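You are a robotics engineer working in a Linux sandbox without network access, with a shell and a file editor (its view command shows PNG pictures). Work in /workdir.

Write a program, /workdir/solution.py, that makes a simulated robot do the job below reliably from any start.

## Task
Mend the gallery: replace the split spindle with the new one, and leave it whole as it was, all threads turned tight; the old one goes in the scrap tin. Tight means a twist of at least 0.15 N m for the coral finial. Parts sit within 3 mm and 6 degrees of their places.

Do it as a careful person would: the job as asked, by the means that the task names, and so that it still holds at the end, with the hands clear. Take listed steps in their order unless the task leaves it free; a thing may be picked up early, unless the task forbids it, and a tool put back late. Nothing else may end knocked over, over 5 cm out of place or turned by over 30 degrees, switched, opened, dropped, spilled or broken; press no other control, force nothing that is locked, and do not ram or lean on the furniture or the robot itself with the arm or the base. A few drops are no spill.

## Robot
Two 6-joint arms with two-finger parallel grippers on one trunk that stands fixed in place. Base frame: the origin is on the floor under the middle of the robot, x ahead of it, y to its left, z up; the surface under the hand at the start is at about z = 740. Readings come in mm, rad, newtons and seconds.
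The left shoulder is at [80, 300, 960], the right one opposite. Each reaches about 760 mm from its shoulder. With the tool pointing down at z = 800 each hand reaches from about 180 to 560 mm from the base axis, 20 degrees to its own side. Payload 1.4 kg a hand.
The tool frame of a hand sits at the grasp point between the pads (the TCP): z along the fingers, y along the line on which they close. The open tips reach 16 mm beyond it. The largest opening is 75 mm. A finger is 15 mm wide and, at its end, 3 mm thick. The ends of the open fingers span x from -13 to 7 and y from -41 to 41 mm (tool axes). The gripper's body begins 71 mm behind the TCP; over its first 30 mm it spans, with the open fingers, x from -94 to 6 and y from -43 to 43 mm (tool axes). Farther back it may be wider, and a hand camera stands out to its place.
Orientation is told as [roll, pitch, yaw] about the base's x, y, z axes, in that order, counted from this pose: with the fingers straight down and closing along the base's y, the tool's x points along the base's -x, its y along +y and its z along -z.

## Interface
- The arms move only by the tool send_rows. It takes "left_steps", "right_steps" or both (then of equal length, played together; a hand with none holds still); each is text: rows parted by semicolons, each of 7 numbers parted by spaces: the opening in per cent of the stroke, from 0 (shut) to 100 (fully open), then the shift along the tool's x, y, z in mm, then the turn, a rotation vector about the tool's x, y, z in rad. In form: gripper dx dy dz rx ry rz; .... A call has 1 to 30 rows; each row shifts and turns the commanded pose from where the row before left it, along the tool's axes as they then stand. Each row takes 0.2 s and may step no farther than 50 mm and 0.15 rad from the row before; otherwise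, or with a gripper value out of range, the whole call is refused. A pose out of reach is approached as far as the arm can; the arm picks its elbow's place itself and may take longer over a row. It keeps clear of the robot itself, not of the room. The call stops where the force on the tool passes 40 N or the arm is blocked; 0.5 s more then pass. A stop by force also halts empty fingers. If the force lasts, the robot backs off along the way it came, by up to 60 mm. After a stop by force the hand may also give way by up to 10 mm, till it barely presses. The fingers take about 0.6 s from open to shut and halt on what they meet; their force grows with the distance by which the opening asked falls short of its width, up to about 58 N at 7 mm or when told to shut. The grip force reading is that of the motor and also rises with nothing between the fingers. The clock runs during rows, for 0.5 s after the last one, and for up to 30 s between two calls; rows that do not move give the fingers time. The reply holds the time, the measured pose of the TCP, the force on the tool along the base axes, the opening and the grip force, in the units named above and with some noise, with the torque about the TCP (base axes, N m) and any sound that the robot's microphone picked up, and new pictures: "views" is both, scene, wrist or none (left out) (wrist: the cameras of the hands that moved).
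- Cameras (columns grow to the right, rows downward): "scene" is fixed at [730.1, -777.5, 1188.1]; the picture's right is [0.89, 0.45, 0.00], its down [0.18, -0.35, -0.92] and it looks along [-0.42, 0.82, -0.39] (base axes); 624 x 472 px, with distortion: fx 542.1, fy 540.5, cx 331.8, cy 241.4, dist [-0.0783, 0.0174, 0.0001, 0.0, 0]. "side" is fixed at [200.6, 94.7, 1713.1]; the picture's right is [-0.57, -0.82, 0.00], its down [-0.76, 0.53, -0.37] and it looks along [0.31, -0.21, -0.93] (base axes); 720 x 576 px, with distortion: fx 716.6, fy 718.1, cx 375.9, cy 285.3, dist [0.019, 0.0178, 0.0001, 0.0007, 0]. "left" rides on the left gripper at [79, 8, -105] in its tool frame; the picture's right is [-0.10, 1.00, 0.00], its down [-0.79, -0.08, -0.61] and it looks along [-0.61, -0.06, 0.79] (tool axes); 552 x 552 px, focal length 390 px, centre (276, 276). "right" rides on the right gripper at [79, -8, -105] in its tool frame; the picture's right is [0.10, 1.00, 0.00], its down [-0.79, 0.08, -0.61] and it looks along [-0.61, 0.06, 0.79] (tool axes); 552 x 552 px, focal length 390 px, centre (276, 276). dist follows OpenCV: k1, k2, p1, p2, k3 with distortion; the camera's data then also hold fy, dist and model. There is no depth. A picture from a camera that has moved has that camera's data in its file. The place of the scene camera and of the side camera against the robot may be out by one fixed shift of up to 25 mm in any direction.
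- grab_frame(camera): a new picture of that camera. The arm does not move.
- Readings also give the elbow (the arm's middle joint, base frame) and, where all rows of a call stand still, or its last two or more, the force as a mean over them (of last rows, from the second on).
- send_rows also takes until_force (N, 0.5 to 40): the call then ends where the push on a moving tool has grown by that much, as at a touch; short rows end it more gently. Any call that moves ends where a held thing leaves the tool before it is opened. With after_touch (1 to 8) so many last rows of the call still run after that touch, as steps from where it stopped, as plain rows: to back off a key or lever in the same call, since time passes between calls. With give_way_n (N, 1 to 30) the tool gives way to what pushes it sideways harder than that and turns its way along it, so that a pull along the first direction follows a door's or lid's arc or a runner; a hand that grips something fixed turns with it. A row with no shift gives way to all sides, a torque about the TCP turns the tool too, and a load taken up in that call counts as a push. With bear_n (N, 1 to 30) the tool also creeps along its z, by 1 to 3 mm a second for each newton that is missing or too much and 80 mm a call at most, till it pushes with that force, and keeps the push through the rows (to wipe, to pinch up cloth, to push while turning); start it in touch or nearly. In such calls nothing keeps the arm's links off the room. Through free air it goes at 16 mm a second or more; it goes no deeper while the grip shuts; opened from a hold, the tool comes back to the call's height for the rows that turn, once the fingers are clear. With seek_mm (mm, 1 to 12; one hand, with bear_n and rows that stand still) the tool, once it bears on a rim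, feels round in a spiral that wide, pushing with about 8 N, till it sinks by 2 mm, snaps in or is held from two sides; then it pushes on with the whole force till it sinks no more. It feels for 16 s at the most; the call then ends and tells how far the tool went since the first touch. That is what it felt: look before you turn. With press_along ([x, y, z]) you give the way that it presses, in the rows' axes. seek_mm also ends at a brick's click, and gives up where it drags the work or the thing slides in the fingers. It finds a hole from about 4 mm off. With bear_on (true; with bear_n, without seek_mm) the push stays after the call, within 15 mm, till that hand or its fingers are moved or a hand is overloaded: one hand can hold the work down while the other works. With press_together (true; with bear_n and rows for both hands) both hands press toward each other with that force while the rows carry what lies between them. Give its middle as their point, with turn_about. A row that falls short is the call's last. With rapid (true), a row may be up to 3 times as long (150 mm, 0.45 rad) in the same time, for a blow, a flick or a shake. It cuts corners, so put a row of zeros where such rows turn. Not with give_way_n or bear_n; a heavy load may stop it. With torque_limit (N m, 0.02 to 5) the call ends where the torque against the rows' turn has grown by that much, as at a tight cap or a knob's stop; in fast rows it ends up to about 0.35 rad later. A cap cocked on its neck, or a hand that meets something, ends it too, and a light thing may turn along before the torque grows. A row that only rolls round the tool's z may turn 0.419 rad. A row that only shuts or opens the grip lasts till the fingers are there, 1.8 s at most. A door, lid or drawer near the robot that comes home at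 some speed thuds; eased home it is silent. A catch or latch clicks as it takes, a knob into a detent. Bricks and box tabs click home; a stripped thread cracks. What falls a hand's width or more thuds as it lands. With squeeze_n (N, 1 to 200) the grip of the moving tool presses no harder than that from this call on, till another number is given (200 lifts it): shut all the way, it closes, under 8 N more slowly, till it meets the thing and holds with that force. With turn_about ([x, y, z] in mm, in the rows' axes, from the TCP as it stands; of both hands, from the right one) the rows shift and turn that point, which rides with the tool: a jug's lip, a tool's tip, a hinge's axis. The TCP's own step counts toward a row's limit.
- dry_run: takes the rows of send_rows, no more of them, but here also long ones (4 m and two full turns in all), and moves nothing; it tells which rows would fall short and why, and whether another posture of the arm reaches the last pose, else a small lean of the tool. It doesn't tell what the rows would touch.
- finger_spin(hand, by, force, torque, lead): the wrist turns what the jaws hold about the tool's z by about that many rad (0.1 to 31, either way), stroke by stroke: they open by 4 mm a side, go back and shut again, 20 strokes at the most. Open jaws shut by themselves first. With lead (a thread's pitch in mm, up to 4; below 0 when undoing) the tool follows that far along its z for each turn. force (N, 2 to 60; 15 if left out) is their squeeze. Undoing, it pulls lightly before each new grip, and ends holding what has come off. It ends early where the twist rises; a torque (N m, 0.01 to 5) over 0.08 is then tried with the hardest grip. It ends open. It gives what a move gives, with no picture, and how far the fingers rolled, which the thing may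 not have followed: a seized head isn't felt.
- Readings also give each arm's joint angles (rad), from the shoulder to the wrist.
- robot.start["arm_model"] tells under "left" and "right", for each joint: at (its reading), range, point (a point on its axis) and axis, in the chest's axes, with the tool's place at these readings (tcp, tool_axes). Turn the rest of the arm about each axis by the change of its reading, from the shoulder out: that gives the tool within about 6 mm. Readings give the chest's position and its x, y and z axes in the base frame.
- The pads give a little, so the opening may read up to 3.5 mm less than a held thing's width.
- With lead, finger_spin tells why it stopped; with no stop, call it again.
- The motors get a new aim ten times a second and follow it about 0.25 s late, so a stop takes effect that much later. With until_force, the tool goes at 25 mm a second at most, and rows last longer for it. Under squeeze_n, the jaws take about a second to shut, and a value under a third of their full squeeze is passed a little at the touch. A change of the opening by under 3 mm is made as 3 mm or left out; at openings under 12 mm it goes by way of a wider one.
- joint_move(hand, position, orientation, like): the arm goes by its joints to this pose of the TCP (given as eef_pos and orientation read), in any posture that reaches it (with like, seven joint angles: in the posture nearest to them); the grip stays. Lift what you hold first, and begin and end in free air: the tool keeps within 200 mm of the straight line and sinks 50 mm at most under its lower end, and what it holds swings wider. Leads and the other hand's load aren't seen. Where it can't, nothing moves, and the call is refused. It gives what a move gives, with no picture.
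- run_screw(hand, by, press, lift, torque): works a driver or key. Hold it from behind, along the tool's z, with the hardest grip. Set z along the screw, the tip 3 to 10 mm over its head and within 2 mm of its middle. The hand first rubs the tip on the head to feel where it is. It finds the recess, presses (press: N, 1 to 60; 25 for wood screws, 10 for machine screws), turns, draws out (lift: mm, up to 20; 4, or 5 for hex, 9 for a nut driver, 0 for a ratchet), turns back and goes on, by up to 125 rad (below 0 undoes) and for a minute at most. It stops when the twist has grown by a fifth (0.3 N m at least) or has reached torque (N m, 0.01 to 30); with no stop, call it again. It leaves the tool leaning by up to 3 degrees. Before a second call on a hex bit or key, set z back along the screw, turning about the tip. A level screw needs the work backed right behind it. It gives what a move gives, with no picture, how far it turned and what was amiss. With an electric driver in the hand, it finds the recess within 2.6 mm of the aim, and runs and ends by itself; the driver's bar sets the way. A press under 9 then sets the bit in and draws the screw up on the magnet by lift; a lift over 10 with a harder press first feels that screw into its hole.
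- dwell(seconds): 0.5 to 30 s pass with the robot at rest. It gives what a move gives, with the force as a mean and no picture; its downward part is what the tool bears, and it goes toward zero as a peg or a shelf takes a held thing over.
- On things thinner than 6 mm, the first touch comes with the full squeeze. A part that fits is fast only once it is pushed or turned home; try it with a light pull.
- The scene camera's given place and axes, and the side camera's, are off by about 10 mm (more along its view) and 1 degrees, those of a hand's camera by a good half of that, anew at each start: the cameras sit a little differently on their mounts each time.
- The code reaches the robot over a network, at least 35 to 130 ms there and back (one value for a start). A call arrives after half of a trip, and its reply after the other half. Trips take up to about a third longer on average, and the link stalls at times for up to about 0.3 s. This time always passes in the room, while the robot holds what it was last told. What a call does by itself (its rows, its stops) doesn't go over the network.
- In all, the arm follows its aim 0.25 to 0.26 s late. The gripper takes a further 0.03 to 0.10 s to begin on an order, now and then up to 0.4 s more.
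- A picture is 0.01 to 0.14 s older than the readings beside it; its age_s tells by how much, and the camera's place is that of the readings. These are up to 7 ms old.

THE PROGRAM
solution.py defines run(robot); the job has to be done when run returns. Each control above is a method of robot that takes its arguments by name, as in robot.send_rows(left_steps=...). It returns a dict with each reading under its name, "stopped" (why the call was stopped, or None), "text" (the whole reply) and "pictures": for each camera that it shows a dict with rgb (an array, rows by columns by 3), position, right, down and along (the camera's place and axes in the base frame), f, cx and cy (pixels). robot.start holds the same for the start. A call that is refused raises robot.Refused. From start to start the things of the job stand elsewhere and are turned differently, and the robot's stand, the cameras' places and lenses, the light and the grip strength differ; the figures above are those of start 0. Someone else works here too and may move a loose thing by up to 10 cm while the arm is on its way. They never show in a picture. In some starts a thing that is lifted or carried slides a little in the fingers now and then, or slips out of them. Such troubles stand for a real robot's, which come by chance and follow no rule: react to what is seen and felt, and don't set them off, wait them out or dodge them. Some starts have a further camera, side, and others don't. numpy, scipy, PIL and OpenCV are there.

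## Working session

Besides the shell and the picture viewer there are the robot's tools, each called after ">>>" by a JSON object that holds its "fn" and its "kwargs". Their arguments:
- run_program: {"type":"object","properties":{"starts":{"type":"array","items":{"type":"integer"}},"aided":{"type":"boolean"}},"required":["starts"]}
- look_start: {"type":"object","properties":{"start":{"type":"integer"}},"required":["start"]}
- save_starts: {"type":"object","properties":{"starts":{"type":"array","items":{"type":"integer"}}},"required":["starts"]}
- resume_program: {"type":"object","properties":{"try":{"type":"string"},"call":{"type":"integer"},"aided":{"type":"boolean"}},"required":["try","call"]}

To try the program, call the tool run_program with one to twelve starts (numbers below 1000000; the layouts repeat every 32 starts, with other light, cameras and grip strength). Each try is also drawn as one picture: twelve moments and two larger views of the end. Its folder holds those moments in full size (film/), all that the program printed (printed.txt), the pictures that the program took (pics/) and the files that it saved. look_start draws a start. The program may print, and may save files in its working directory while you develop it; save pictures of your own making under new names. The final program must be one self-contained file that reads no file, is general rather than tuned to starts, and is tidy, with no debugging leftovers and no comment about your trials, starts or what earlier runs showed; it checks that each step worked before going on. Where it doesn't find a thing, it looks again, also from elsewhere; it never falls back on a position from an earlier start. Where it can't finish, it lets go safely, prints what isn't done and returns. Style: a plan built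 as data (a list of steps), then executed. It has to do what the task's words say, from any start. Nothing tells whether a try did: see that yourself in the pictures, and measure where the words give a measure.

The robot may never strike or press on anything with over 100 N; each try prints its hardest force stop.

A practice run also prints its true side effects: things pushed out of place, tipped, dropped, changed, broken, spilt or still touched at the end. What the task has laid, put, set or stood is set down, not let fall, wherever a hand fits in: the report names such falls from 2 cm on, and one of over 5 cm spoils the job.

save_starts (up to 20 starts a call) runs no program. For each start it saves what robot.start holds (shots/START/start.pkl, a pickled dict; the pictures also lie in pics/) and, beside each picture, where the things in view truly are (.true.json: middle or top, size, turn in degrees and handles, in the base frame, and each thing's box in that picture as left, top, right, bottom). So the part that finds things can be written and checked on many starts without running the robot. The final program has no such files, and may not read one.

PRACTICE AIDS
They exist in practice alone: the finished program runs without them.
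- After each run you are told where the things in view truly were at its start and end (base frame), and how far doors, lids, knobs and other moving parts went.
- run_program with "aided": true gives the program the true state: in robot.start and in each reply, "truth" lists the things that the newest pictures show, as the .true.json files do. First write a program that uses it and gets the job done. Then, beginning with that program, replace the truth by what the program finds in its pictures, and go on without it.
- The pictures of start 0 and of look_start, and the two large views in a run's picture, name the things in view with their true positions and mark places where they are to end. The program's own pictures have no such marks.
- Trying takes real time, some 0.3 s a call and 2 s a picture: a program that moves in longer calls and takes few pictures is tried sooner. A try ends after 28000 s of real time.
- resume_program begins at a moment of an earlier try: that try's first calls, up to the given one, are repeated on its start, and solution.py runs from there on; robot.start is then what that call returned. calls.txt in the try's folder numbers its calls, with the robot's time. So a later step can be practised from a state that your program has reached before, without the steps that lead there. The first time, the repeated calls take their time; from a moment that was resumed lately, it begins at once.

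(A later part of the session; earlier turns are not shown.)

```bash
cd /workdir; sed -n 1,420p src/e_job.py
```

```text
# ---------------------------------------------------------------- choosing poses

HEADINGS = np.arange(-15, 196, 15)
PITCH, THREAD = 1.0, 5.5        # of the finials' threads: the mm a turn, and how far they are engaged
SWING, WRIST_PACE = 0.36, 24    # of a stroke, in rad and mm a row
TIGHT = 0.27                    # N m as read; the joints' friction takes up to 0.1 of that


def hand_pose(point, heading, tilt):
    """The tool with its pads at a point and its fingers leaning forward along a heading."""
    return shift(*point) @ turn(z=heading) @ turn(y=-np.asarray(tilt)) @ DOWN @ inv(shift(*PAD))


def top_grasp(kind, tilt, along=0):
    """The tool's pose on a part, in the part's frame, heading along its x."""
    if kind.grip_height:
        return hand_pose((along, 0, kind.grip_height), 0, tilt)
    pose = hand_pose((0, 0, 0), 0, tilt)
    corner = carry(pose, FINGER_CORNER)
    return shift(*((-np.interp(tilt, (0, 15, 30, 45), (5.3, 4.4, 2, 0)), 0, 0.3) - corner)) @ pose


def plain_grasps(kind):
    """The grasps on a part that stands upright, and how awkward each of them is."""
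    if kind.round:
        tilt, along, side = np.arange(0, 51, 5), np.zeros(11), 0
    else:
        tilt, along, side = grid(range(0, 31, 5), range(-60, 61, 20), (0, 180))
    return (turn(z=side) @ np.array([top_grasp(kind, *each) for each in zip(tilt, along)]),
            0.8 * abs(tilt - 10 * kind.round) + 0.2 * abs(along))


def any_grasps(kind, pose):
    """The grasps on a part that has fallen, and how awkward each of them is."""
    if kind.round:
        tilt, height, shallow = grid(range(-180, 180, 10), kind.girdles, (0, 0.6, 1) if kind.grip_height else [1])
        grasps = hand_pose((0, 0, height), 0, tilt) @ shift(*np.outer(np.subtract(PAD, FINGERTIP), shallow))
        return grasps, 0.4 * abs(height - kind.girdles[0]) + 15 * shallow ** 2
    roll = 90 * round(np.degrees(np.arctan2(*pose[2, 1:3])) / 90)
    tilt, along, side = grid(range(-30, 51, 10), range(-150, 151, 15), (0, 180))
    low = np.ptp(carry(turn(x=roll), kind.solid.corners)[:, 2]) / 2
    grasps = shift(*kind.middle) @ turn(x=-roll) @ hand_pose((along, 0, max(11 - low, 3)), side, tilt)
    return grasps, 0.2 * abs(tilt) + 0.2 * abs(along)


def on_its_support(part, x, y):
    """The covariance of a resting part that may have slid by so much."""
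    if abs(part.pose[2, :3]).max() > 0.9999:
        return spread((x, y, 0.02), (0.02, 0.02, 1.5))
    return spread((x, y, 0.7), 1.5 if lying(part.pose) else 0.7)


def hover(part, pose):
    """The pose over this one in which a part is clear of its stud, its socket or its neighbours."""
    return shift(z=max(part.kind.entry + 14 - pose[2, 3], 25) if part.threaded(pose) else 25) @ pose


def merit(arm, poses, rise=0.0, part=None, opening=STROKE, caution=1.0):
    """How well an arm can take these poses and rise from them; -inf where it cannot."""
    room, worth = clearance(arm.obstacles(), poses, HAND_BALLS), np.full(poses.shape[:-2], -np.inf)
    free = room > 14 * caution - 7
    fingers = finger_balls(opening + 6 * caution)
    free[free] = clearance(arm.obstacles(but=part), shift(z=2) @ poses[free], fingers) > 0
    if free.any():
        joints, margin = arm.joints_for(np.array([poses[free], shift(z=rise) @ poses[free]]))
        ease = 60 * np.minimum(margin.min(0), 0.4) + np.minimum(room[free], 15) - 3 * abs(joints[0, :, 5])
        worth[free] = np.where(margin.min(0) > 0.09 * caution, ease, -np.inf)
    return worth


def best_of(options, complaint=''):
    """The choice of the highest worth among (worth, choice) pairs."""
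    worth, choice = max(options, key=lambda option: option[0], default=(-np.inf, None))
    if worth == -np.inf:
        raise Trouble(complaint)
    return choice


def best_heading(arm, part, places, grasps, caution=1.0):
    """For each grasp: its best merit on the part in one of these places, and the part's pose for it."""
    places = np.reshape(places, (-1, 1, 4, 4))
    poses = (places @ turn(z=np.arange(0, 360, 15) if part.kind.round else [0])).reshape(-1, 4, 4)
    worth = merit(arm, poses @ np.array(grasps)[:, None], (hover(part, poses[0]) - poses[0])[2, 3],
                  part, part.kind.span(grasps[0]) + 14 * caution, caution)
    worth -= 40 * abs(poses @ np.array(grasps)[:, None])[..., 2, 1]    # fingers level
    worth -= 0.07 * norm((poses - part.home)[:, :3, 3], axis=1) + 0.3 * poses[:, 2, 3]    # near, and low down
    return worth.max(1), poses[worth.argmax(1)]


def best_laying(arm, part, floor, grasps, caution=1.0):
    """For each grasp of a spindle: the best merit of a pose that holds it leaning on a floor, and that pose."""
    poses = hand_pose(np.add(floor, (0, 0, 15)), *grid(HEADINGS, range(-20, 51, 5)))
    leaning = lean(poses @ inv(grasps)[:, None])
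    worth = merit(arm, poses, 60, part, 30, caution) + np.minimum(leaning, 50) + leaning / 10
    worth[(leaning < 29 * caution) | (leaning > 91)] = -np.inf
    worth[abs(carry(grasps, PAD)[:, 2] - part.kind.grip_height) > 9 / caution] = -np.inf
    return worth.max(1), poses[worth.argmax(1)]


def way_out(arm, part, grip):
    """The steepest way in which the hand can lift a part freely, as the shift for each mm of height."""
    if not part.astray or part.threaded(part.pose):
        return np.array([0, 0, 1])
    slant, angle = grid((0, 0.3, 0.6, 1, 1.5), np.radians(range(0, 360, 30)))
    ways = np.c_[slant * np.cos(angle), slant * np.sin(angle), np.ones(len(slant))]
    balls = np.vstack([HAND_BALLS, finger_balls(arm.opening), part_balls(part, inv(grip))])
    room = clearance(arm.obstacles(but=part), shift(*np.multiply.outer(ways.T, (12, 18, 25, 35))) @ part.pose @ grip, balls)
    return ways[np.argmax(np.minimum(room.min(1), 2.5) - slant)]


class Turning:
    """A hand that turns a finial on its stud, stroke by stroke, between two headings."""

    def __init__(self, arms, finial, elsewhere):
        """Choose the arm and the grasp that are quickest and also serve for the finial's other place."""
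        tilts, options = np.arange(0, 51, 5), []
        grasps = np.array([top_grasp(FINIAL, tilt) for tilt in tilts])
        for arm in arms:
            headings = bearing(finial.home[:3, 3] - arm.shoulder) + np.arange(-102, 103, 6)
            worth = merit(arm, finial.home @ turn(z=headings) @ grasps[:, None], 16, finial, 40)
            for grip, row, there in zip(grasps, worth, best_heading(arm, finial, elsewhere, grasps)[0]):
                degrees_a_row = np.degrees(min(SWING, WRIST_PACE / norm(carry(grip, WRIST_POINT)[:2])))
                for first, after in np.flatnonzero(np.diff(np.r_[0, row > 12, 0])).reshape(-1, 2):
                    low, high = headings[first], headings[after - 1]
                    rows_a_turn = 360 * (2 / degrees_a_row + 26 / (high - low + 1))
                    options.append((row[first:after].mean() + there - rows_a_turn / 2, (arm, grip, low, high)))
        self.finial = finial
        self.arm, self.grip, self.low, self.high = best_of(options, f'no hand can turn the {finial.name}')
        self.middle, self.turns_a_stroke = (self.low + self.high) / 2, (self.high - self.low) / 360
        log('  turning', self.arm.side, lean(self.grip @ DOWN), self.low, self.high)

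    @property
    def height(self):
        """How far the finial stands over its seat."""
        return (self.finial.pose - self.finial.home)[2, 3]

    def swing(self, heading, rise=0.0, ease=(5, 2)):
        """Turn the hand about the stud to a heading."""
        hand = self.arm.pose_at(self.arm.aim) @ inv(self.grip)
        now = (bearing(hand[:, 0]) - self.middle + 180) % 360 + self.middle - 180
        poses = shift(z=np.linspace(0, rise, 16)) @ self.finial.pose @ turn(z=np.linspace(now, heading, 16))
        self.finial.pose = shift(z=rise) @ self.finial.pose
        return self.arm.glide(*poses @ self.grip, pace=WRIST_PACE, swing=SWING, ease=ease)

    def reach(self, heading):
        """Swing the open fingers to a heading, and see how high the finial stands."""
        arm, finial = self.arm, self.finial
        arm.grip(FINIAL.width + 14)
        self.swing(heading).go(rapid=True)
        for _ in range(3):
            arm.look()
            fit = arm.sight(finial, finial.pose, spread((0.4, 0.4, 2), 2 if self.height > 4 else 0.3))
            if fit.share < SEEN:
                finial.lost = True
                raise Trouble(f'the {finial.name} is not on its stud')
            finial.pose = shift(z=max(0, (fit.pose - finial.home)[2, 3])) @ finial.home
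            aim = finial.pose @ turn(z=heading) @ self.grip
            log('  height', (fit.pose - finial.home)[:3, 3], 'lean', lean(fit.pose), 'miss', (arm.pose - aim)[:3, 3], 'drift', arm.errors[DRIFT][[0, 1, 5]] * [1, 1, 57])
            if (abs(arm.pose - aim)[:3, 3] < (2.5, 2.5, 3)).all():
                break
            arm.descend(aim).go()

    def comes_up(self):
        """Pull lightly on the finial, and tell whether it rises."""
        arm, here = self.arm, self.arm.pose
        arm.glide(shift(z=7) @ here, pace=4).pause().go()
        log('  rise', (arm.pose - here)[2, 3])
        if (arm.pose - here)[2, 3] > 3.2:
            return True
        arm.glide(here).pause()
        return False

    def tighten(self):
        """Turn on in small steps with a firm grip, till the twist is read twice in a row."""
        for _ in range(6):
            self.reach(self.high)
            self.arm.grip(0).go(squeeze_n=45)
            twists = [0]
            for heading in np.arange(self.high - 5, self.low, -5):
                self.swing(heading, ease=[2]).go()
                twists.append(self.arm.read('ft_torque')[2])
                if min(twists[-2:]) > TIGHT:
                    return
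        raise Trouble(f'the {self.finial.name} does not get tight')


# ---------------------------------------------------------------- the job

# Where the right hand waits and looks round from, in the robot's frame: point, heading, tilt.
LOOKOUTS = [((270, -370, 1050), 42, 32), ((310, -250, 1060), 15, 28), ((260, -130, 1060), 65, 30),
            ((300, -380, 1060), -15, 28)]
DABS = [(0, 0, 0)] * 2 + [(radius * np.cos(angle), radius * np.sin(angle), 0.2 * radius * np.sin(2 * angle))
                          for radius, angle in zip(np.linspace(1.2, 3.2, 10), 2.4 * np.arange(10))]
CAUTIONS = (1.0, 0.55)    # the shares of the usual room and reserve of reach that will do
ON_BASE = [(x, -66, BASE_TOP) for x in (0, -110, 110)]
ON_BOARD = [(-210, -130, 0), (190, -140, 0), (-200, -185, 0), (-260, -110, 0)]
OPEN_PLACES = {CAP: [(0, -150, 8), (0, -190, 8)], RAIL: ON_BASE[:1],
               **dict.fromkeys((FINIAL, COLLAR, SPINDLE, SPLIT_SPINDLE), ON_BASE + ON_BOARD)}
DRAGS = [(0, y) for y in (-12, -24, -32, -40, -48, -56, -80)] + [(x, 0) for x in (-80, -45, -12, 12, 45, 80)]


class Job:
    def __init__(self, robot):
        self.scene = Scene()
        self.parts, self.arms = self.scene.parts, self.scene.arms
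        self.arms += [Arm(robot, side, self.scene) for side in ('right', 'left')]
        for side, x in zip(('left', 'right'), POSTS):
            self.scene.add(f'{side} finial', FINIAL, shift(x, 0, 130))
            self.scene.add(f'{side} collar', COLLAR, shift(x, 0, 123))
        self.scene.add('cap', CAP, shift(z=114))
        self.scene.add('rail', RAIL, shift(z=POST_TOP))
        for x in SOCKETS:
            self.scene.add(f'spindle at {x}', SPINDLE, shift(x, 0, BASE_TOP - 10))

    @staticmethod
    def lookout(arm, index=0):
        (x, y, z), heading, tilt = LOOKOUTS[index]
        sign = 1 if arm.side == 'right' else -1
        return arm.chain.inverse(hand_pose((x, sign * y, z), sign * heading, tilt))[0]

    def use(self, arm):
        """An arm comes to the work; the other makes way, unless it holds something."""
        for other in self.arms:
            if other is not arm and other.at_work and not other.part:
                other.travel(joints=self.lookout(other))
            other.at_work = other is arm or other.part is not None
        return arm

    @property
    def busy_arm(self):
        return next((arm for arm in self.arms if arm.part), None)

    def nearest_arm(self, point):
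        return self.busy_arm or min(self.arms, key=lambda arm: norm((point - arm.shoulder)[:2]) - 60 * arm.at_work)

    # ------------------------------------------------------------ finding things

    @staticmethod
    def guess_gallery(eye, view):
        """The gallery's pose in the robot's frame that best explains the colours in a view."""
        probes = [('teal', 1.0, [(x, y, 38) for x in range(-150, 151, 60) for y in (-88, -55, -20)]),
                  ('teal', -1.0, [(x, -125, 20) for x in range(-150, 151, 100)]
                   + [(x, y, 30) for x in (-195, 195) for y in (-80, -20)]),
                  ('oak', 0.6, [(x, 0, 120) for x in range(-120, 121, 40)]),
                  ('coral', 0.4, [(x, 0, 150) for x in POSTS])]
        xs, ys = np.mgrid[250:680:10, -480:481:10].reshape(2, -1)
        options = []
        for heading in range(-180, 1, 6):
            poses, score = shift(xs, ys, BOARD_HEIGHT) @ turn(z=heading), 0
            for paint, weight, points in probes:
                seen = carry(eye @ poses, points)
                score += weight * (sample(view.map(paint, 4), view.pixels(seen)) * view.shows(seen)).mean(1)
            options.append((score.max(), poses[score.argmax()]))
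        return best_of(options)

    def find_gallery(self):
        for arm in self.arms:
            arm.glide(shift(z=90) @ arm.pose).follow(np.linspace(arm.aim, self.lookout(arm), 20), ease=EASE).go()
        for arm in self.arms[::-1]:
            if not any(self.survey(self.use(arm), index) for index in range(len(LOOKOUTS))):
                raise Trouble('the gallery is not to be seen')

    def survey(self, arm, index):
        """Look for the gallery from a lookout and then from nearer; tell whether it is found."""
        arm.follow(np.linspace(arm.aim, self.lookout(arm, index), 20), ease=EASE).go()
        view = arm.picture()
        arm.assume(inv(self.guess_gallery(arm.mount @ inv(arm.chain.forward(arm.joints)), view)))
        if not arm.take_bearings(view, 0.4):
            return False
        point = carry(arm.base, (350, -150 if arm.side == 'right' else 150, 1010))
        arm.travel(hand_pose(point, bearing((0, 40, 0) - point), 15))
        return arm.take_bearings(arm.picture(), 1.5)

    def views_of(self, points, arm=None, but=None, count=3):
        """Look at these points from one side after the other, and yield the arm each time."""
        points = np.array(points, float)
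        middle = points.mean(0)
        arm = self.use(arm or self.nearest_arm(middle))
        heading, tilt, away = grid(HEADINGS, (0, 12, 24, 36), (190, 250, 320, 400))
        aims = carry(inv(arm.mount), np.outer(away, GAZE))
        poses = hand_pose(middle, heading, tilt) @ shift(*(PAD - aims).T)
        worth = merit(arm, poses) - away / 10
        worth[clearance(arm.obstacles(), poses, np.vstack([HAND_BALLS, finger_balls(STROKE)])) < 25] = -np.inf
        arm.opening = arm.opening if arm.part else STROKE
        hand = moved(arm.mount, finger_shapes(arm.opening) + [(PALM, SAME)])
        others = self.scene.everything(but) + arm.trunk()
        others += self.busy_arm.hand() if self.busy_arm not in (None, arm) else []
        for index in np.flatnonzero(worth > -np.inf):
            eye = arm.mount @ inv(poses[index])
            seen = carry(eye, points)
            depth, _ = cast(moved(eye, others) + hand, unit(seen))
            worth[index] += 150 * np.mean(arm.view.shows(seen * [1.1, 1.1, 1]) & (depth > norm(seen, axis=1) - 18))
        sides = unit((poses @ inv(arm.mount))[:, :3, 3] - middle)
        for _ in range(count):
            index = best_of(zip(worth, range(len(worth))), 'there is no place to look from')
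            worth -= 80 * np.maximum(1 - norm(sides - sides[index], axis=1) / 0.6, 0)
            if arm.route(arm.joints_for(poses[index])[0]) is not None:
                arm.travel(poses[index])
            arm.look()
            yield arm

    def find_split_spindle(self):
        """The split spindle is the one that is much browner than the rest."""
        bellies = np.array([[(x, 0, z) for z in range(55, 80, 4)] for x in SOCKETS])
        for arm in self.views_of(bellies.mean(1)):
            hue = np.median(sample(arm.view.hue, arm.view.pixels(carry(arm.eye, bellies))), 1)
            *_, second, first = np.argsort(hue[:, 0])
            log('hue', hue[:, 0])
            if hue[first, 0] - hue[second, 0] > 0.1:
                old = self.parts.pop(f'spindle at {SOCKETS[first]}')
                self.scene.add('split spindle', SPLIT_SPINDLE, old.home)
                return
        raise Trouble('no spindle looks split')

    def find_new_spindle(self):
        new = Part('new spindle', SPINDLE, self.parts['split spindle'].home)
        for arm in self.views_of([(x, y, z) for x, y in RACK_HOLES for z in (20, 80)]):
            fit = max((arm.sight(new, shift(x, y, 4), spread((3, 3, 0.7), 1)) for x, y in RACK_HOLES),
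                      key=lambda fit: fit.share)
            if fit.share > 0.6:
                new.pose, self.parts[new.name] = fit.pose, new
                return
        raise Trouble('the new spindle is not to be seen')

    def find_tin(self):
        self.scene.add('tin', TIN, shift(-300, 20))
        self.locate(self.parts['tin'])

    def confirm(self, arm, part, doubt=4.0):
        """Check in a new picture that a part rests where it is thought to, and note its pose."""
        arm.look()
        fit = arm.sight(part, part.pose, on_its_support(part, doubt if part.kind.round else 1.0, doubt))
        log('  confirm', part.name, untwist(fit.pose) * [1, 1, 1, 57, 57, 57])
        if fit.share < SEEN:
            part.lost = True
            raise Trouble(f'the {part.name} is not where it should be')
        if not part.seated:
            part.pose = fit.pose

    def spot(self, arm, part):
        """Look for a part in the newest picture, where it was and anywhere else; tell whether it is found."""
        fit = arm.sight(part, part.pose, on_its_support(part, 5, 5))
        if part.lost or not fit.sure or fit.share < 0.7:
            part.lost = part.astray = True
            fit = self.examine(arm, part, [fit] + arm.sightings(part))
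        if fit:
            part.pose, part.lost = self.scene.settled(part, fit.pose), False
            log('  spot', part.name, carry(part.pose, part.kind.middle), lean(part.pose), untwist(fit.pose) * [1, 1, 1, 57, 57, 57], fit.share)
        return not part.lost

    def examine(self, arm, part, fits):
        """Follow up sightings from two more sides, and tell the one that bears out best, if any."""
        fits = sorted((fit for fit in fits if fit.sure), key=lambda fit: -fit.evidence)[:8]
        if not fits:
            return None
        evidence, shares = np.array([fit.evidence for fit in fits]) / 2, 0
        for arm in self.views_of(carry(fits[0].pose, part.kind.solid.corners[::5]), arm, part, 2):
            fits = [arm.sight(part, fit.pose, fit.cov + spread(0.8, 0.3)) for fit in fits]
            evidence += [fit.evidence for fit in fits]
            shares += np.array([(fit.share * fit.count, fit.count + 1) for fit in fits])
        matched, count = shares[evidence.argmax()]
        log('  examine', evidence, matched, count)
        return fits[evidence.argmax()] if matched > 0.6 * count + 10 else None

    def locate(self, part):
        """Find a part anew: where it was, then round that place, then all over the board."""
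        middle = carry(part.pose, part.kind.middle)[:2]
        squares = sorted(((x, y) for x in range(-330, 331, 165) for y in (-170, -10)),
                         key=lambda square: norm(square - middle))
        xs, ys = np.mgrid[-90:91:90, -90:91:90].reshape(2, -1)
        areas = [] if part.lost else [carry(part.pose, [part.kind.solid.low, part.kind.solid.high])]
        areas += [self.scene.ground(x + xs, np.minimum(y + ys, 100)) for x, y in [middle] + squares]
        if not any(self.spot(arm, part) for area in areas for arm in self.views_of(area, but=part, count=2)):
            raise Trouble(f'the {part.name} is not to be seen')

    def part(self, name):
        """The part of this name, found again if it has been lost."""
        if self.parts[name].lost:
            self.locate(self.parts[name])
        return self.parts[name]

    # ------------------------------------------------------------ taking and putting

    def takings(self, part, pose, choice, caution):
        """For each arm that can take a part in a pose: the arm, and the worths, the part's poses and the grasps."""
        (grasps, awkward), kind, alike = choice, part.kind, SAME
        if kind.long and part.astray:
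            alike = turn(x=(0, -8, 8))    # the shutting fingers roll it that far
        elif kind.either_way_up and lying(pose):
            alike = turn(x=(0, 180))
        for arm in self.arms:
            worth, poses = best_heading(arm, part, pose @ kind.about_middle(alike), grasps, caution)
            some = worth > -np.inf
            if some.any():
                yield arm, (worth - awkward + 4 * arm.at_work)[some], poses[some], grasps[some]

    def fetch(self, part, goal, judge=best_heading):
        """Take a part with the arm and the grasp that serve best for a move to the goal."""
        for _ in range(6):
            if part.held:
                return self.busy_arm
            at_one_go = lying(part.pose) and not part.kind.stands_alone
            choice = any_grasps(part.kind, part.pose) if at_one_go else plain_grasps(part.kind)
            for caution in CAUTIONS:
                options = [(each, (arm, *way))
                           for arm, worth, poses, grasps in self.takings(part, part.pose, choice, caution)
                           for each, *way in zip(worth + judge(arm, part, goal, grasps)[0], poses, grasps)
                           if each > -np.inf]
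                if options:
                    return self.take(part, *best_of(options), caution)
            if not any(remedy(part) for remedy in [self.drag, self.turn_up][::-1 if lying(part.pose) else 1]):
                break
            self.locate(part)
        raise Trouble(f'no hand can move the {part.name}')

    def turn_up(self, part):
        """Put a part that rests awkwardly in an open place, as nearly upright as can be; tell whether there is a way."""
        kind, others = part.kind, self.scene.shapes(lambda other: other is not part)
        takings = {caution: list(self.takings(part, part.pose, any_grasps(kind, part.pose), caution))
                   for caution in CAUTIONS}
```

```bash
cd /workdir; sed -n 420,800p src/e_job.py
```

```text
                   for caution in CAUTIONS}
        places = shift(*np.transpose(OPEN_PLACES[kind]))[:, None] @ turn(z=range(0, 360, 180 if kind.long else 15))
        for angles, caution_there, caution in product(kind.releases, CAUTIONS, CAUTIONS):
            leaning = [kind.resting(kind.tipped(angle)) for angle in np.outer(angles, (1, -1)).flat]
            stages, options = (places[:, :, None] @ leaning).reshape(-1, 4, 4), []
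            stages = stages[clearance(others, stages, part_balls(part, SAME)) > 12]
            for arm, worth, poses, grasps in takings[caution] if len(stages) else []:
                there = merit(arm, shift(z=1) @ stages @ grasps[:, None], 25, part, kind.span(grasps[0]) - 4, caution_there)
                there -= 0.3 * abs(lean(stages) - angles[0]) + 0.03 * abs(stages - part.pose)[:, 0, 3]
                there += 15 * stages[:, 1, 2] * (angles[0] > 0) - 0.2 * stages[:, 2, 3]
                options += [(each, (arm, stages[index], way)) for each, index, *way
                            in zip(worth + there.max(1), there.argmax(1), poses, grasps) if each > -np.inf]
            if options:
                arm, stage, way = best_of(options)
                log('  turn up', arm.side, lean(stage).round(), stage[:3, 3], caution, caution_there)
                self.let_settle(self.take(part, arm, *way, caution), stage, stage @ way[1])
                return True
        return False

    def let_settle(self, arm, stage, pose):
        """With the hand over a pose, lower the held part as far as in the stage, and let it tip as it will."""
        part = arm.part
        arm.travel(shift(z=25) @ pose)
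        self.check_load(arm)
        lowest, ground = carry(np.array([arm.load, stage]), part.kind.solid.corners)[..., 2].min(1)
        arm.descend(shift(z=(arm.pose - pose)[2, 3] + ground - lowest - 1) @ pose).go()
        arm.put_down(arm.load)
        part.lost = True
        arm.grip(arm.span + 14).pause(3).rise(45).go()

    def drag(self, part):
        """Draw a part to where it is easier to grip, with the shut fingertips on it; tell whether there is a way."""
        def ease(pose):
            takings = self.takings(part, pose, any_grasps(kind, pose), CAUTIONS[-1])
            return max((worth.max() for _, worth, _, _ in takings), default=-100)

        kind, start, options = part.kind, part.pose, []
        middle, to_beat = carry(start, kind.middle), ease(start) + 10
        depth, _ = cast(moved(shift(*-middle - (0, 0, 100)) @ start, part.shapes), -SAME[2:3, :3])
        heading, tilt, back = grid(HEADINGS, range(0, 51, 10), (0, 6))
        poses = hand_pose(middle + (0, 0, 100 - depth[0]), heading, tilt) @ shift(*np.subtract(PAD, FINGER_CORNER))
        poses = shift(*-back * turn(z=heading)[:, :2, 0].T) @ poses
        others = GALLERY + FITTINGS + self.scene.shapes(lambda other: other is not part)
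        for way in shift(*np.transpose(DRAGS)):
            end, beyond = (self.scene.levelled(part, shift(*more * unit(way[:3, 3])) @ way @ start) for more in (0, 13))
            rise = carry(np.array([end, beyond]), kind.middle)[:, 2] - middle[2]
            room = clearance(others, np.linspace(start, way @ start, 9), part_balls(part, SAME), 3)
            if room.min() > room[0] - 3 and rise.min() > -12 and rise[0] < 5.5 and (gain := ease(end)) > to_beat:
                for arm in self.arms:
                    worth = merit(arm, np.array([poses, way @ poses]), 20, part, 0, 0.7).min(0) - back - tilt / 10
                    options.append((worth.max() / 2 + gain - norm(way[:3, 3]) / 20, (arm, poses[worth.argmax()], way)))
        if not any(worth > -np.inf for worth, _ in options):
            return False
        arm, pose, way = best_of(options)
        log('  drag', arm.side, way[:3, 3])
        self.use(arm).travel(shift(z=25) @ pose)
        self.confirm(arm, part)
        pressed = shift(*(part.pose - start)[:2, 3], -9) @ pose
        part.pose, part.lost = way @ start, True
        arm.grip(0).descend(pressed, 18).glide(way @ pressed, pace=3).pause().go()
        arm.rise(40).go()
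        return True

    def take(self, part, arm, pose, grasp, caution=1.0):
        """Grip a part, which rests in this pose or one like it, and lift it clear."""
        alike = inv(part.pose) @ pose
        grip, span, allowance = alike @ grasp, part.kind.span(grasp), np.zeros(3)
        self.use(arm).opening = span + 14 * caution
        up = way_out(arm, part, grip)
        arm.travel(shift(*up * (35 if lying(pose) else part.kind.headroom)) @ part.pose @ grip)
        self.confirm(arm, part)
        for _ in range(4):
            arm.descend(shift(*allowance) @ part.pose @ grip, up=up).go()
            self.confirm(arm, part, 1.0)
            miss = (arm.pose - part.pose @ grip)[:3, 3]
            if (abs(miss) < (1.3, 1.3, 1.6 if part.kind.grip_height and not lying(pose) else 0.9)).all():
                break
            allowance -= (0.4, 0.4, 0.7) * miss.clip(-4, 4)
        least, most = (0.6 * span - 1, span + 5) if lying(pose) else (span - 3.4, span + 1 + 3 * part.astray)
        arm.grip(least - 3).go(squeeze_n=200)
        if not (least < arm.read('opening') < most and arm.read('gripper_force') > 4):
            part.lost = True
            raise Trouble(f'the fingers have missed the {part.name}')
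        arm.take_up(part, part.pose @ alike, grasp)
        self.lift(arm, shift(*25 * up[:2]) @ part.pose @ alike)
        self.check_load(arm)
        return arm

    def lift(self, arm, pose):
        """Draw the held part up till it is clear over a pose, and work it loose if it catches."""
        aim = hover(arm.part, pose) @ inv(arm.hold)
        for size in (0, 4):
            arm.glide(aim, pace=6, ease=[4]).stir(aim, size).go()
            if (aim - arm.pose)[2, 3] < 9:
                return
        raise Trouble(f'the {arm.part.name} is stuck')

    def check_load(self, arm, witness=None):
        """See in a new picture where the held part is, and tell the height of its foot."""
        arm.look()
        if witness:
            witness.look()
            arm.look_at_load(witness)
            log('  witness', untwist(arm.load) * [1, 1, 1, 57, 57, 57])
        if not arm.still_holds() or not arm.look_at_load():
            raise Trouble(f'the {arm.part.name} does not sit in the fingers')
        log('  load', arm.part.name, untwist(arm.load) * [1, 1, 1, 57, 57, 57], 'lean', lean(arm.load).round(1))
        return arm.foot

    def bring(self, arm, pose):
        """Carry the held part over a pose, and tell that pose turned the way in which it is put."""
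        worth, poses = best_heading(self.use(arm), arm.part, pose, [inv(arm.hold)], 0.5)
        pose = best_of(zip(worth, poses), f'the hand cannot put the {arm.part.name} there')
        arm.travel(hover(arm.part, pose) @ inv(arm.hold))
        return pose

    def let_go(self, arm, pose):
        """Open the fingers round a part that rests in this pose, rise, and see that it stays."""
        part = arm.part
        arm.glide(arm.pose).pause().grip(part.kind.width + 12)
        arm.put_down(pose)
        arm.rise(part.kind.headroom).go()
        self.confirm(arm, part, 2.0)

    def set_down(self, arm, place=None):
        """Put the held part down in a place, or else in a berth."""
        pose = self.bring(arm, self.scene.free_berths(arm.part) if place is None else place)
        self.check_load(arm)
        arm.descend(shift(z=-3) @ pose @ inv(arm.hold), 12).go()
        self.let_go(arm, shift(*(arm.load - pose)[:2, 3]) @ pose)

    def lay_down(self, arm, floor, tin=None):
        """Lay the held spindle down: it is leant over, stood on the floor and lowered about its foot."""
        part, length = arm.part, arm.part.kind.grip_height
        end = best_of(zip(*best_laying(arm, part, floor, inv(arm.hold)[None], 0.5)),
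                      f'the hand cannot lay the {part.name} there')
        axis, last = (end @ arm.hold)[:3, 2], np.arccos(12 / length)
        arc = [shift(*unit(axis[:2]) * length * (np.sin(angle) - np.sin(last)),
                     length * (np.cos(angle) - np.cos(last))) @ end
               for angle in np.linspace(min(np.arccos(axis[2]), last), last, 8)]
        arm.travel(shift(z=38) @ arc[0])
        self.check_load(arm)
        if tin:
            self.confirm(arm, tin)
        arm.glide(arc[0], pace=8, ease=[5]).go()
        arm.grip(0).glide(*arc, pace=3).go(squeeze_n=9)
        lying = shift(z=part.kind.width / 2) @ turn(z=bearing(axis)) @ turn(y=90) @ shift(z=-length)
        arm.put_down(shift(*floor) @ lying)
        arm.grip(part.kind.width + 14).rise(60, 15).go(squeeze_n=200)
        arm.look()
        self.spot(arm, part)

    def enter(self, arm, pose, depths, witness=None):
        """Start the held part on its stud or in its socket: dab round the place till it sinks past the rim."""
        rim, allowance = arm.part.kind.entry, np.zeros(2)
        pose = shift(z=rim - pose[2, 3]) @ pose
        for *dab, skew in DABS:
            self.check_load(arm, witness)
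            place = shift(*dab + allowance) @ pose @ turn(z=skew)
            arm.descend(shift(z=-7) @ place @ inv(arm.hold), 15)
            for depth in depths:
                arm.glide(shift(z=-depth - 4.5) @ place @ inv(arm.hold), pace=2).go()
                log('  dab', np.round(dab, 1), depth, arm.load[:3, 3], arm.foot)
                if arm.load[2, 3] > rim - depth or self.check_load(arm, witness) > rim - depth:
                    break
            else:
                return
            allowance -= 0.3 * ((arm.load - pose)[:2, 3] - dab).clip(-2, 2)
            arm.glide(shift(z=8) @ pose @ inv(arm.hold), pace=6, ease=[4]).go()
        raise Trouble(f'the {arm.part.name} will not go in')

    def press_home(self, arm, pose, witness=None):
        """Press the held part down to a pose, and work it to and fro if it catches."""
        for size in (0, 3, 5, 7):
            aim = shift(z=-4) @ pose @ inv(arm.hold)
            arm.glide(aim, pace=3).stir(aim, size).go()
            lack = self.check_load(arm, witness) - pose[2, 3]
            log('  press', size, 'lack', lack)
            if lack < 2:
                return
            if lean(arm.load) > 3 and not arm.part.kind.round:
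                break
        raise Trouble(f'the {arm.part.name} will not go down')

    # ------------------------------------------------------------ the steps for plain parts

    def take_off(self, name, berths):
        part = self.part(name)
        part.berths = berths
        if not part.berthed:
            self.set_down(self.fetch(part, self.scene.free_berths(part)))

    def put_on(self, name):
        """Put a part in its home. The ends of a long one are watched by the other hand's camera."""
        part, witness = self.part(name), None
        if part.seated:
            return
        if not part.kind.round and not part.held:
            self.locate(part)
        arm = self.fetch(part, part.home)
        pose = self.bring(arm, part.home)
        if not part.kind.round:
            other, sign = (self.arms[1], -1) if arm is self.arms[0] else (self.arms[0], 1)
            witness = next(self.views_of([(sign * x, -15, z) for x in (-140, 90, 165) for z in (100, 165)], other))
        self.enter(arm, pose, (2.5, 7), witness)
        self.press_home(arm, pose, witness)
        self.let_go(arm, part.home)

    def scrap(self, name):
        tin, part = self.part('tin'), self.part(name)
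        floor = carry(tin.pose, (0, 0, TIN_FLOOR))
        if part.held or not self.in_tin(part) or any(self.takings(part, part.pose, any_grasps(part.kind, part.pose), 1.0)):
            self.lay_down(self.fetch(part, floor, best_laying), floor, tin)
        if not self.in_tin(self.part(name)):
            raise Trouble(f'the {name} is not in the tin')

    def in_tin(self, part):
        return TIN.solid.gap(carry(inv(self.parts['tin'].pose) @ part.pose, part.kind.middle)) < 0

    # ------------------------------------------------------------ the steps for the finials

    def come_to(self, turning):
        """Bring the open fingers round a finial that stands on its stud."""
        arm, finial = self.use(turning.arm), turning.finial
        finial.pose, arm.opening = shift(z=turning.height) @ finial.home, FINIAL.width + 14
        aim = finial.pose @ turn(z=turning.middle) @ turning.grip
        arm.travel(shift(z=FINIAL.headroom) @ aim)
        self.confirm(arm, finial, 1.0)
        finial.pose = shift(z=turning.height) @ finial.home
        arm.descend(aim)

    def unscrew(self, name, berths):
        finial = self.part(name)
        if finial.held or not finial.over_home(finial.pose):
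            return self.take_off(name, berths)
        finial.berths = berths
        turning = Turning(self.arms, finial, self.scene.free_berths(finial))
        arm = turning.arm
        self.come_to(turning)
        for turned in np.arange(0, 10, turning.turns_a_stroke):
            turning.reach(turning.low)
            arm.grip(FINIAL.width - 6)
            turning.swing(turning.high, PITCH * turning.turns_a_stroke).go(rapid=True, squeeze_n=200)
            if max(turning.height, PITCH * turned) > THREAD - 0.3 and turning.comes_up():
                break
        else:
            raise Trouble(f'the {name} does not come off')
        finial.pose = shift(z=THREAD) @ finial.home
        arm.take_up(finial, arm.pose @ inv(turning.grip), turning.grip)
        arm.rise(14, 6).go()
        self.check_load(arm)
        self.set_down(arm)

    def screw_on(self, name):
        """Start a finial on its stud, run it down with a light grip, and tighten it."""
        finial = self.part(name)
        if finial.held or not finial.over_home(finial.pose):
            arm = self.fetch(finial, finial.home)
            self.enter(arm, self.bring(arm, finial.home), (2.7,))
            self.let_go(arm, shift(z=THREAD) @ finial.home)
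        turning = Turning(self.arms, finial, finial.home)
        arm, turns_to_spare = turning.arm, 1.1
        self.come_to(turning)
        for _ in np.arange(0, turning.height / PITCH + 4, turning.turns_a_stroke):
            turning.reach(turning.high)
            turns_to_spare -= turning.turns_a_stroke * (turning.height < 0.6)
            arm.grip(0)
            turning.swing(turning.low, -min(turning.height, PITCH * turning.turns_a_stroke)).go(rapid=True, squeeze_n=12)
            if turns_to_spare < 0:
                break
        turning.tighten()
        arm.grip(FINIAL.width + 14).go(squeeze_n=200)
        turning.reach(turning.middle)
        arm.rise(FINIAL.headroom).go()
        if turning.height > 2:
            raise Trouble(f'the {name} is tight but stands proud')

    def clear_away(self):
        self.use(None)

    # ------------------------------------------------------------ after a step has failed

    def recover(self):
        """Take stock of what the hands hold, and bring them up into free air."""
        for arm in self.arms:
            arm.start_afresh(arm.chain.inverse(arm.told, arm.joints)[0])
            arm.take_readings(arm.robot.dwell(seconds=0.5))
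            part = arm.part
            if part and not arm.still_holds():
                x, y = arm.load[:2, 3]
                carried_off = norm((x, y) - part.pose[:2, 3]) > 30
                part.lost = True
                arm.put_down(shift(*self.scene.ground([x], [y])[0]) if carried_off else part.pose)
            if arm.part:
                pose = arm.load
                if part.over_home(pose):
                    pose = shift(*pose[:3, 3]) @ turn(z=bearing(pose[:, 0]))
                arm.glide(pose @ inv(arm.hold), pace=6, swing=0.02).go(squeeze_n=200)
                self.lift(arm, pose)
            elif arm.at_work:
                self.withdraw(arm)

    def withdraw(self, arm):
        arm.grip(max(arm.read('opening'), 40)).go(squeeze_n=200)
        if clearance(arm.obstacles(), arm.pose[None], finger_balls(arm.opening)) < 15:
            arm.rise(40).go()

    def put_away(self):
        """Put down what a hand still holds."""
        self.recover()
        arm = self.busy_arm
        if arm and arm.part.berths:
            self.set_down(arm)
        elif arm:
            self.lay_down(arm, ON_BASE[0])

    def release(self):
        """Leave a part that is stuck where it is."""
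        if arm := self.busy_arm:
            arm.put_down(arm.load)
            self.withdraw(arm.glide(arm.pose))


ASIDE = [(side * x, y, z) for side in (-1, 1)
         for x, y, z in ((135, -75, BASE_TOP), (85, -75, BASE_TOP), (200, -72, 0), (200, -140, 0), (265, -140, 0))]
ON_BATTENS = [(0, -150, 8)]
ON_CAP = [(0, -150, 17)]

PLAN = [
    ('find_gallery',),
    ('find_split_spindle',),
    ('find_new_spindle',),
    ('unscrew', 'right finial', ASIDE),
    ('take_off', 'right collar', ASIDE),
    ('unscrew', 'left finial', ASIDE),
    ('take_off', 'left collar', ASIDE),
    ('take_off', 'cap', ON_BATTENS),
    ('take_off', 'rail', ON_CAP),
    ('find_tin',),
    ('scrap', 'split spindle'),
    ('put_on', 'new spindle'),
    ('put_on', 'rail'),
    ('put_on', 'cap'),
    ('put_on', 'left collar'),
    ('screw_on', 'left finial'),
    ('put_on', 'right collar'),
    ('screw_on', 'right finial'),
    ('clear_away',),
]
WAY_OUT = [('put_away',), ('release',), ('clear_away',)]
REMEDIES = [None, 'recover', 'recover', 'put_away', 'recover']    # what goes before each attempt at a step


def attempt(robot, job, action, *details):
    """Do a step, again if it goes wrong, and tell whether it has worked."""
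    for remedy in REMEDIES:
        try:
            if remedy:
                getattr(job, remedy)()
            getattr(job, action)(*details)
            return True
        except (Trouble, robot.Refused) as trouble:
            log('TROUBLE', trouble, [x.name for x in __import__('traceback').extract_tb(trouble.__traceback__)])
            print(f'{words(action, *details)}: {trouble}')
    return False


def words(action, name='', *_):
    return f"{action.replace('_', ' ')} {name}".strip()


def run(robot):
    job = Job(robot)
    for number, step in enumerate(PLAN):
        if not attempt(robot, job, *step):
            print('Not done:', '; '.join(words(*step) for step in PLAN[number:]))
            for step in WAY_OUT:
                attempt(robot, job, *step)
            return
    print('The gallery is mended.')
```

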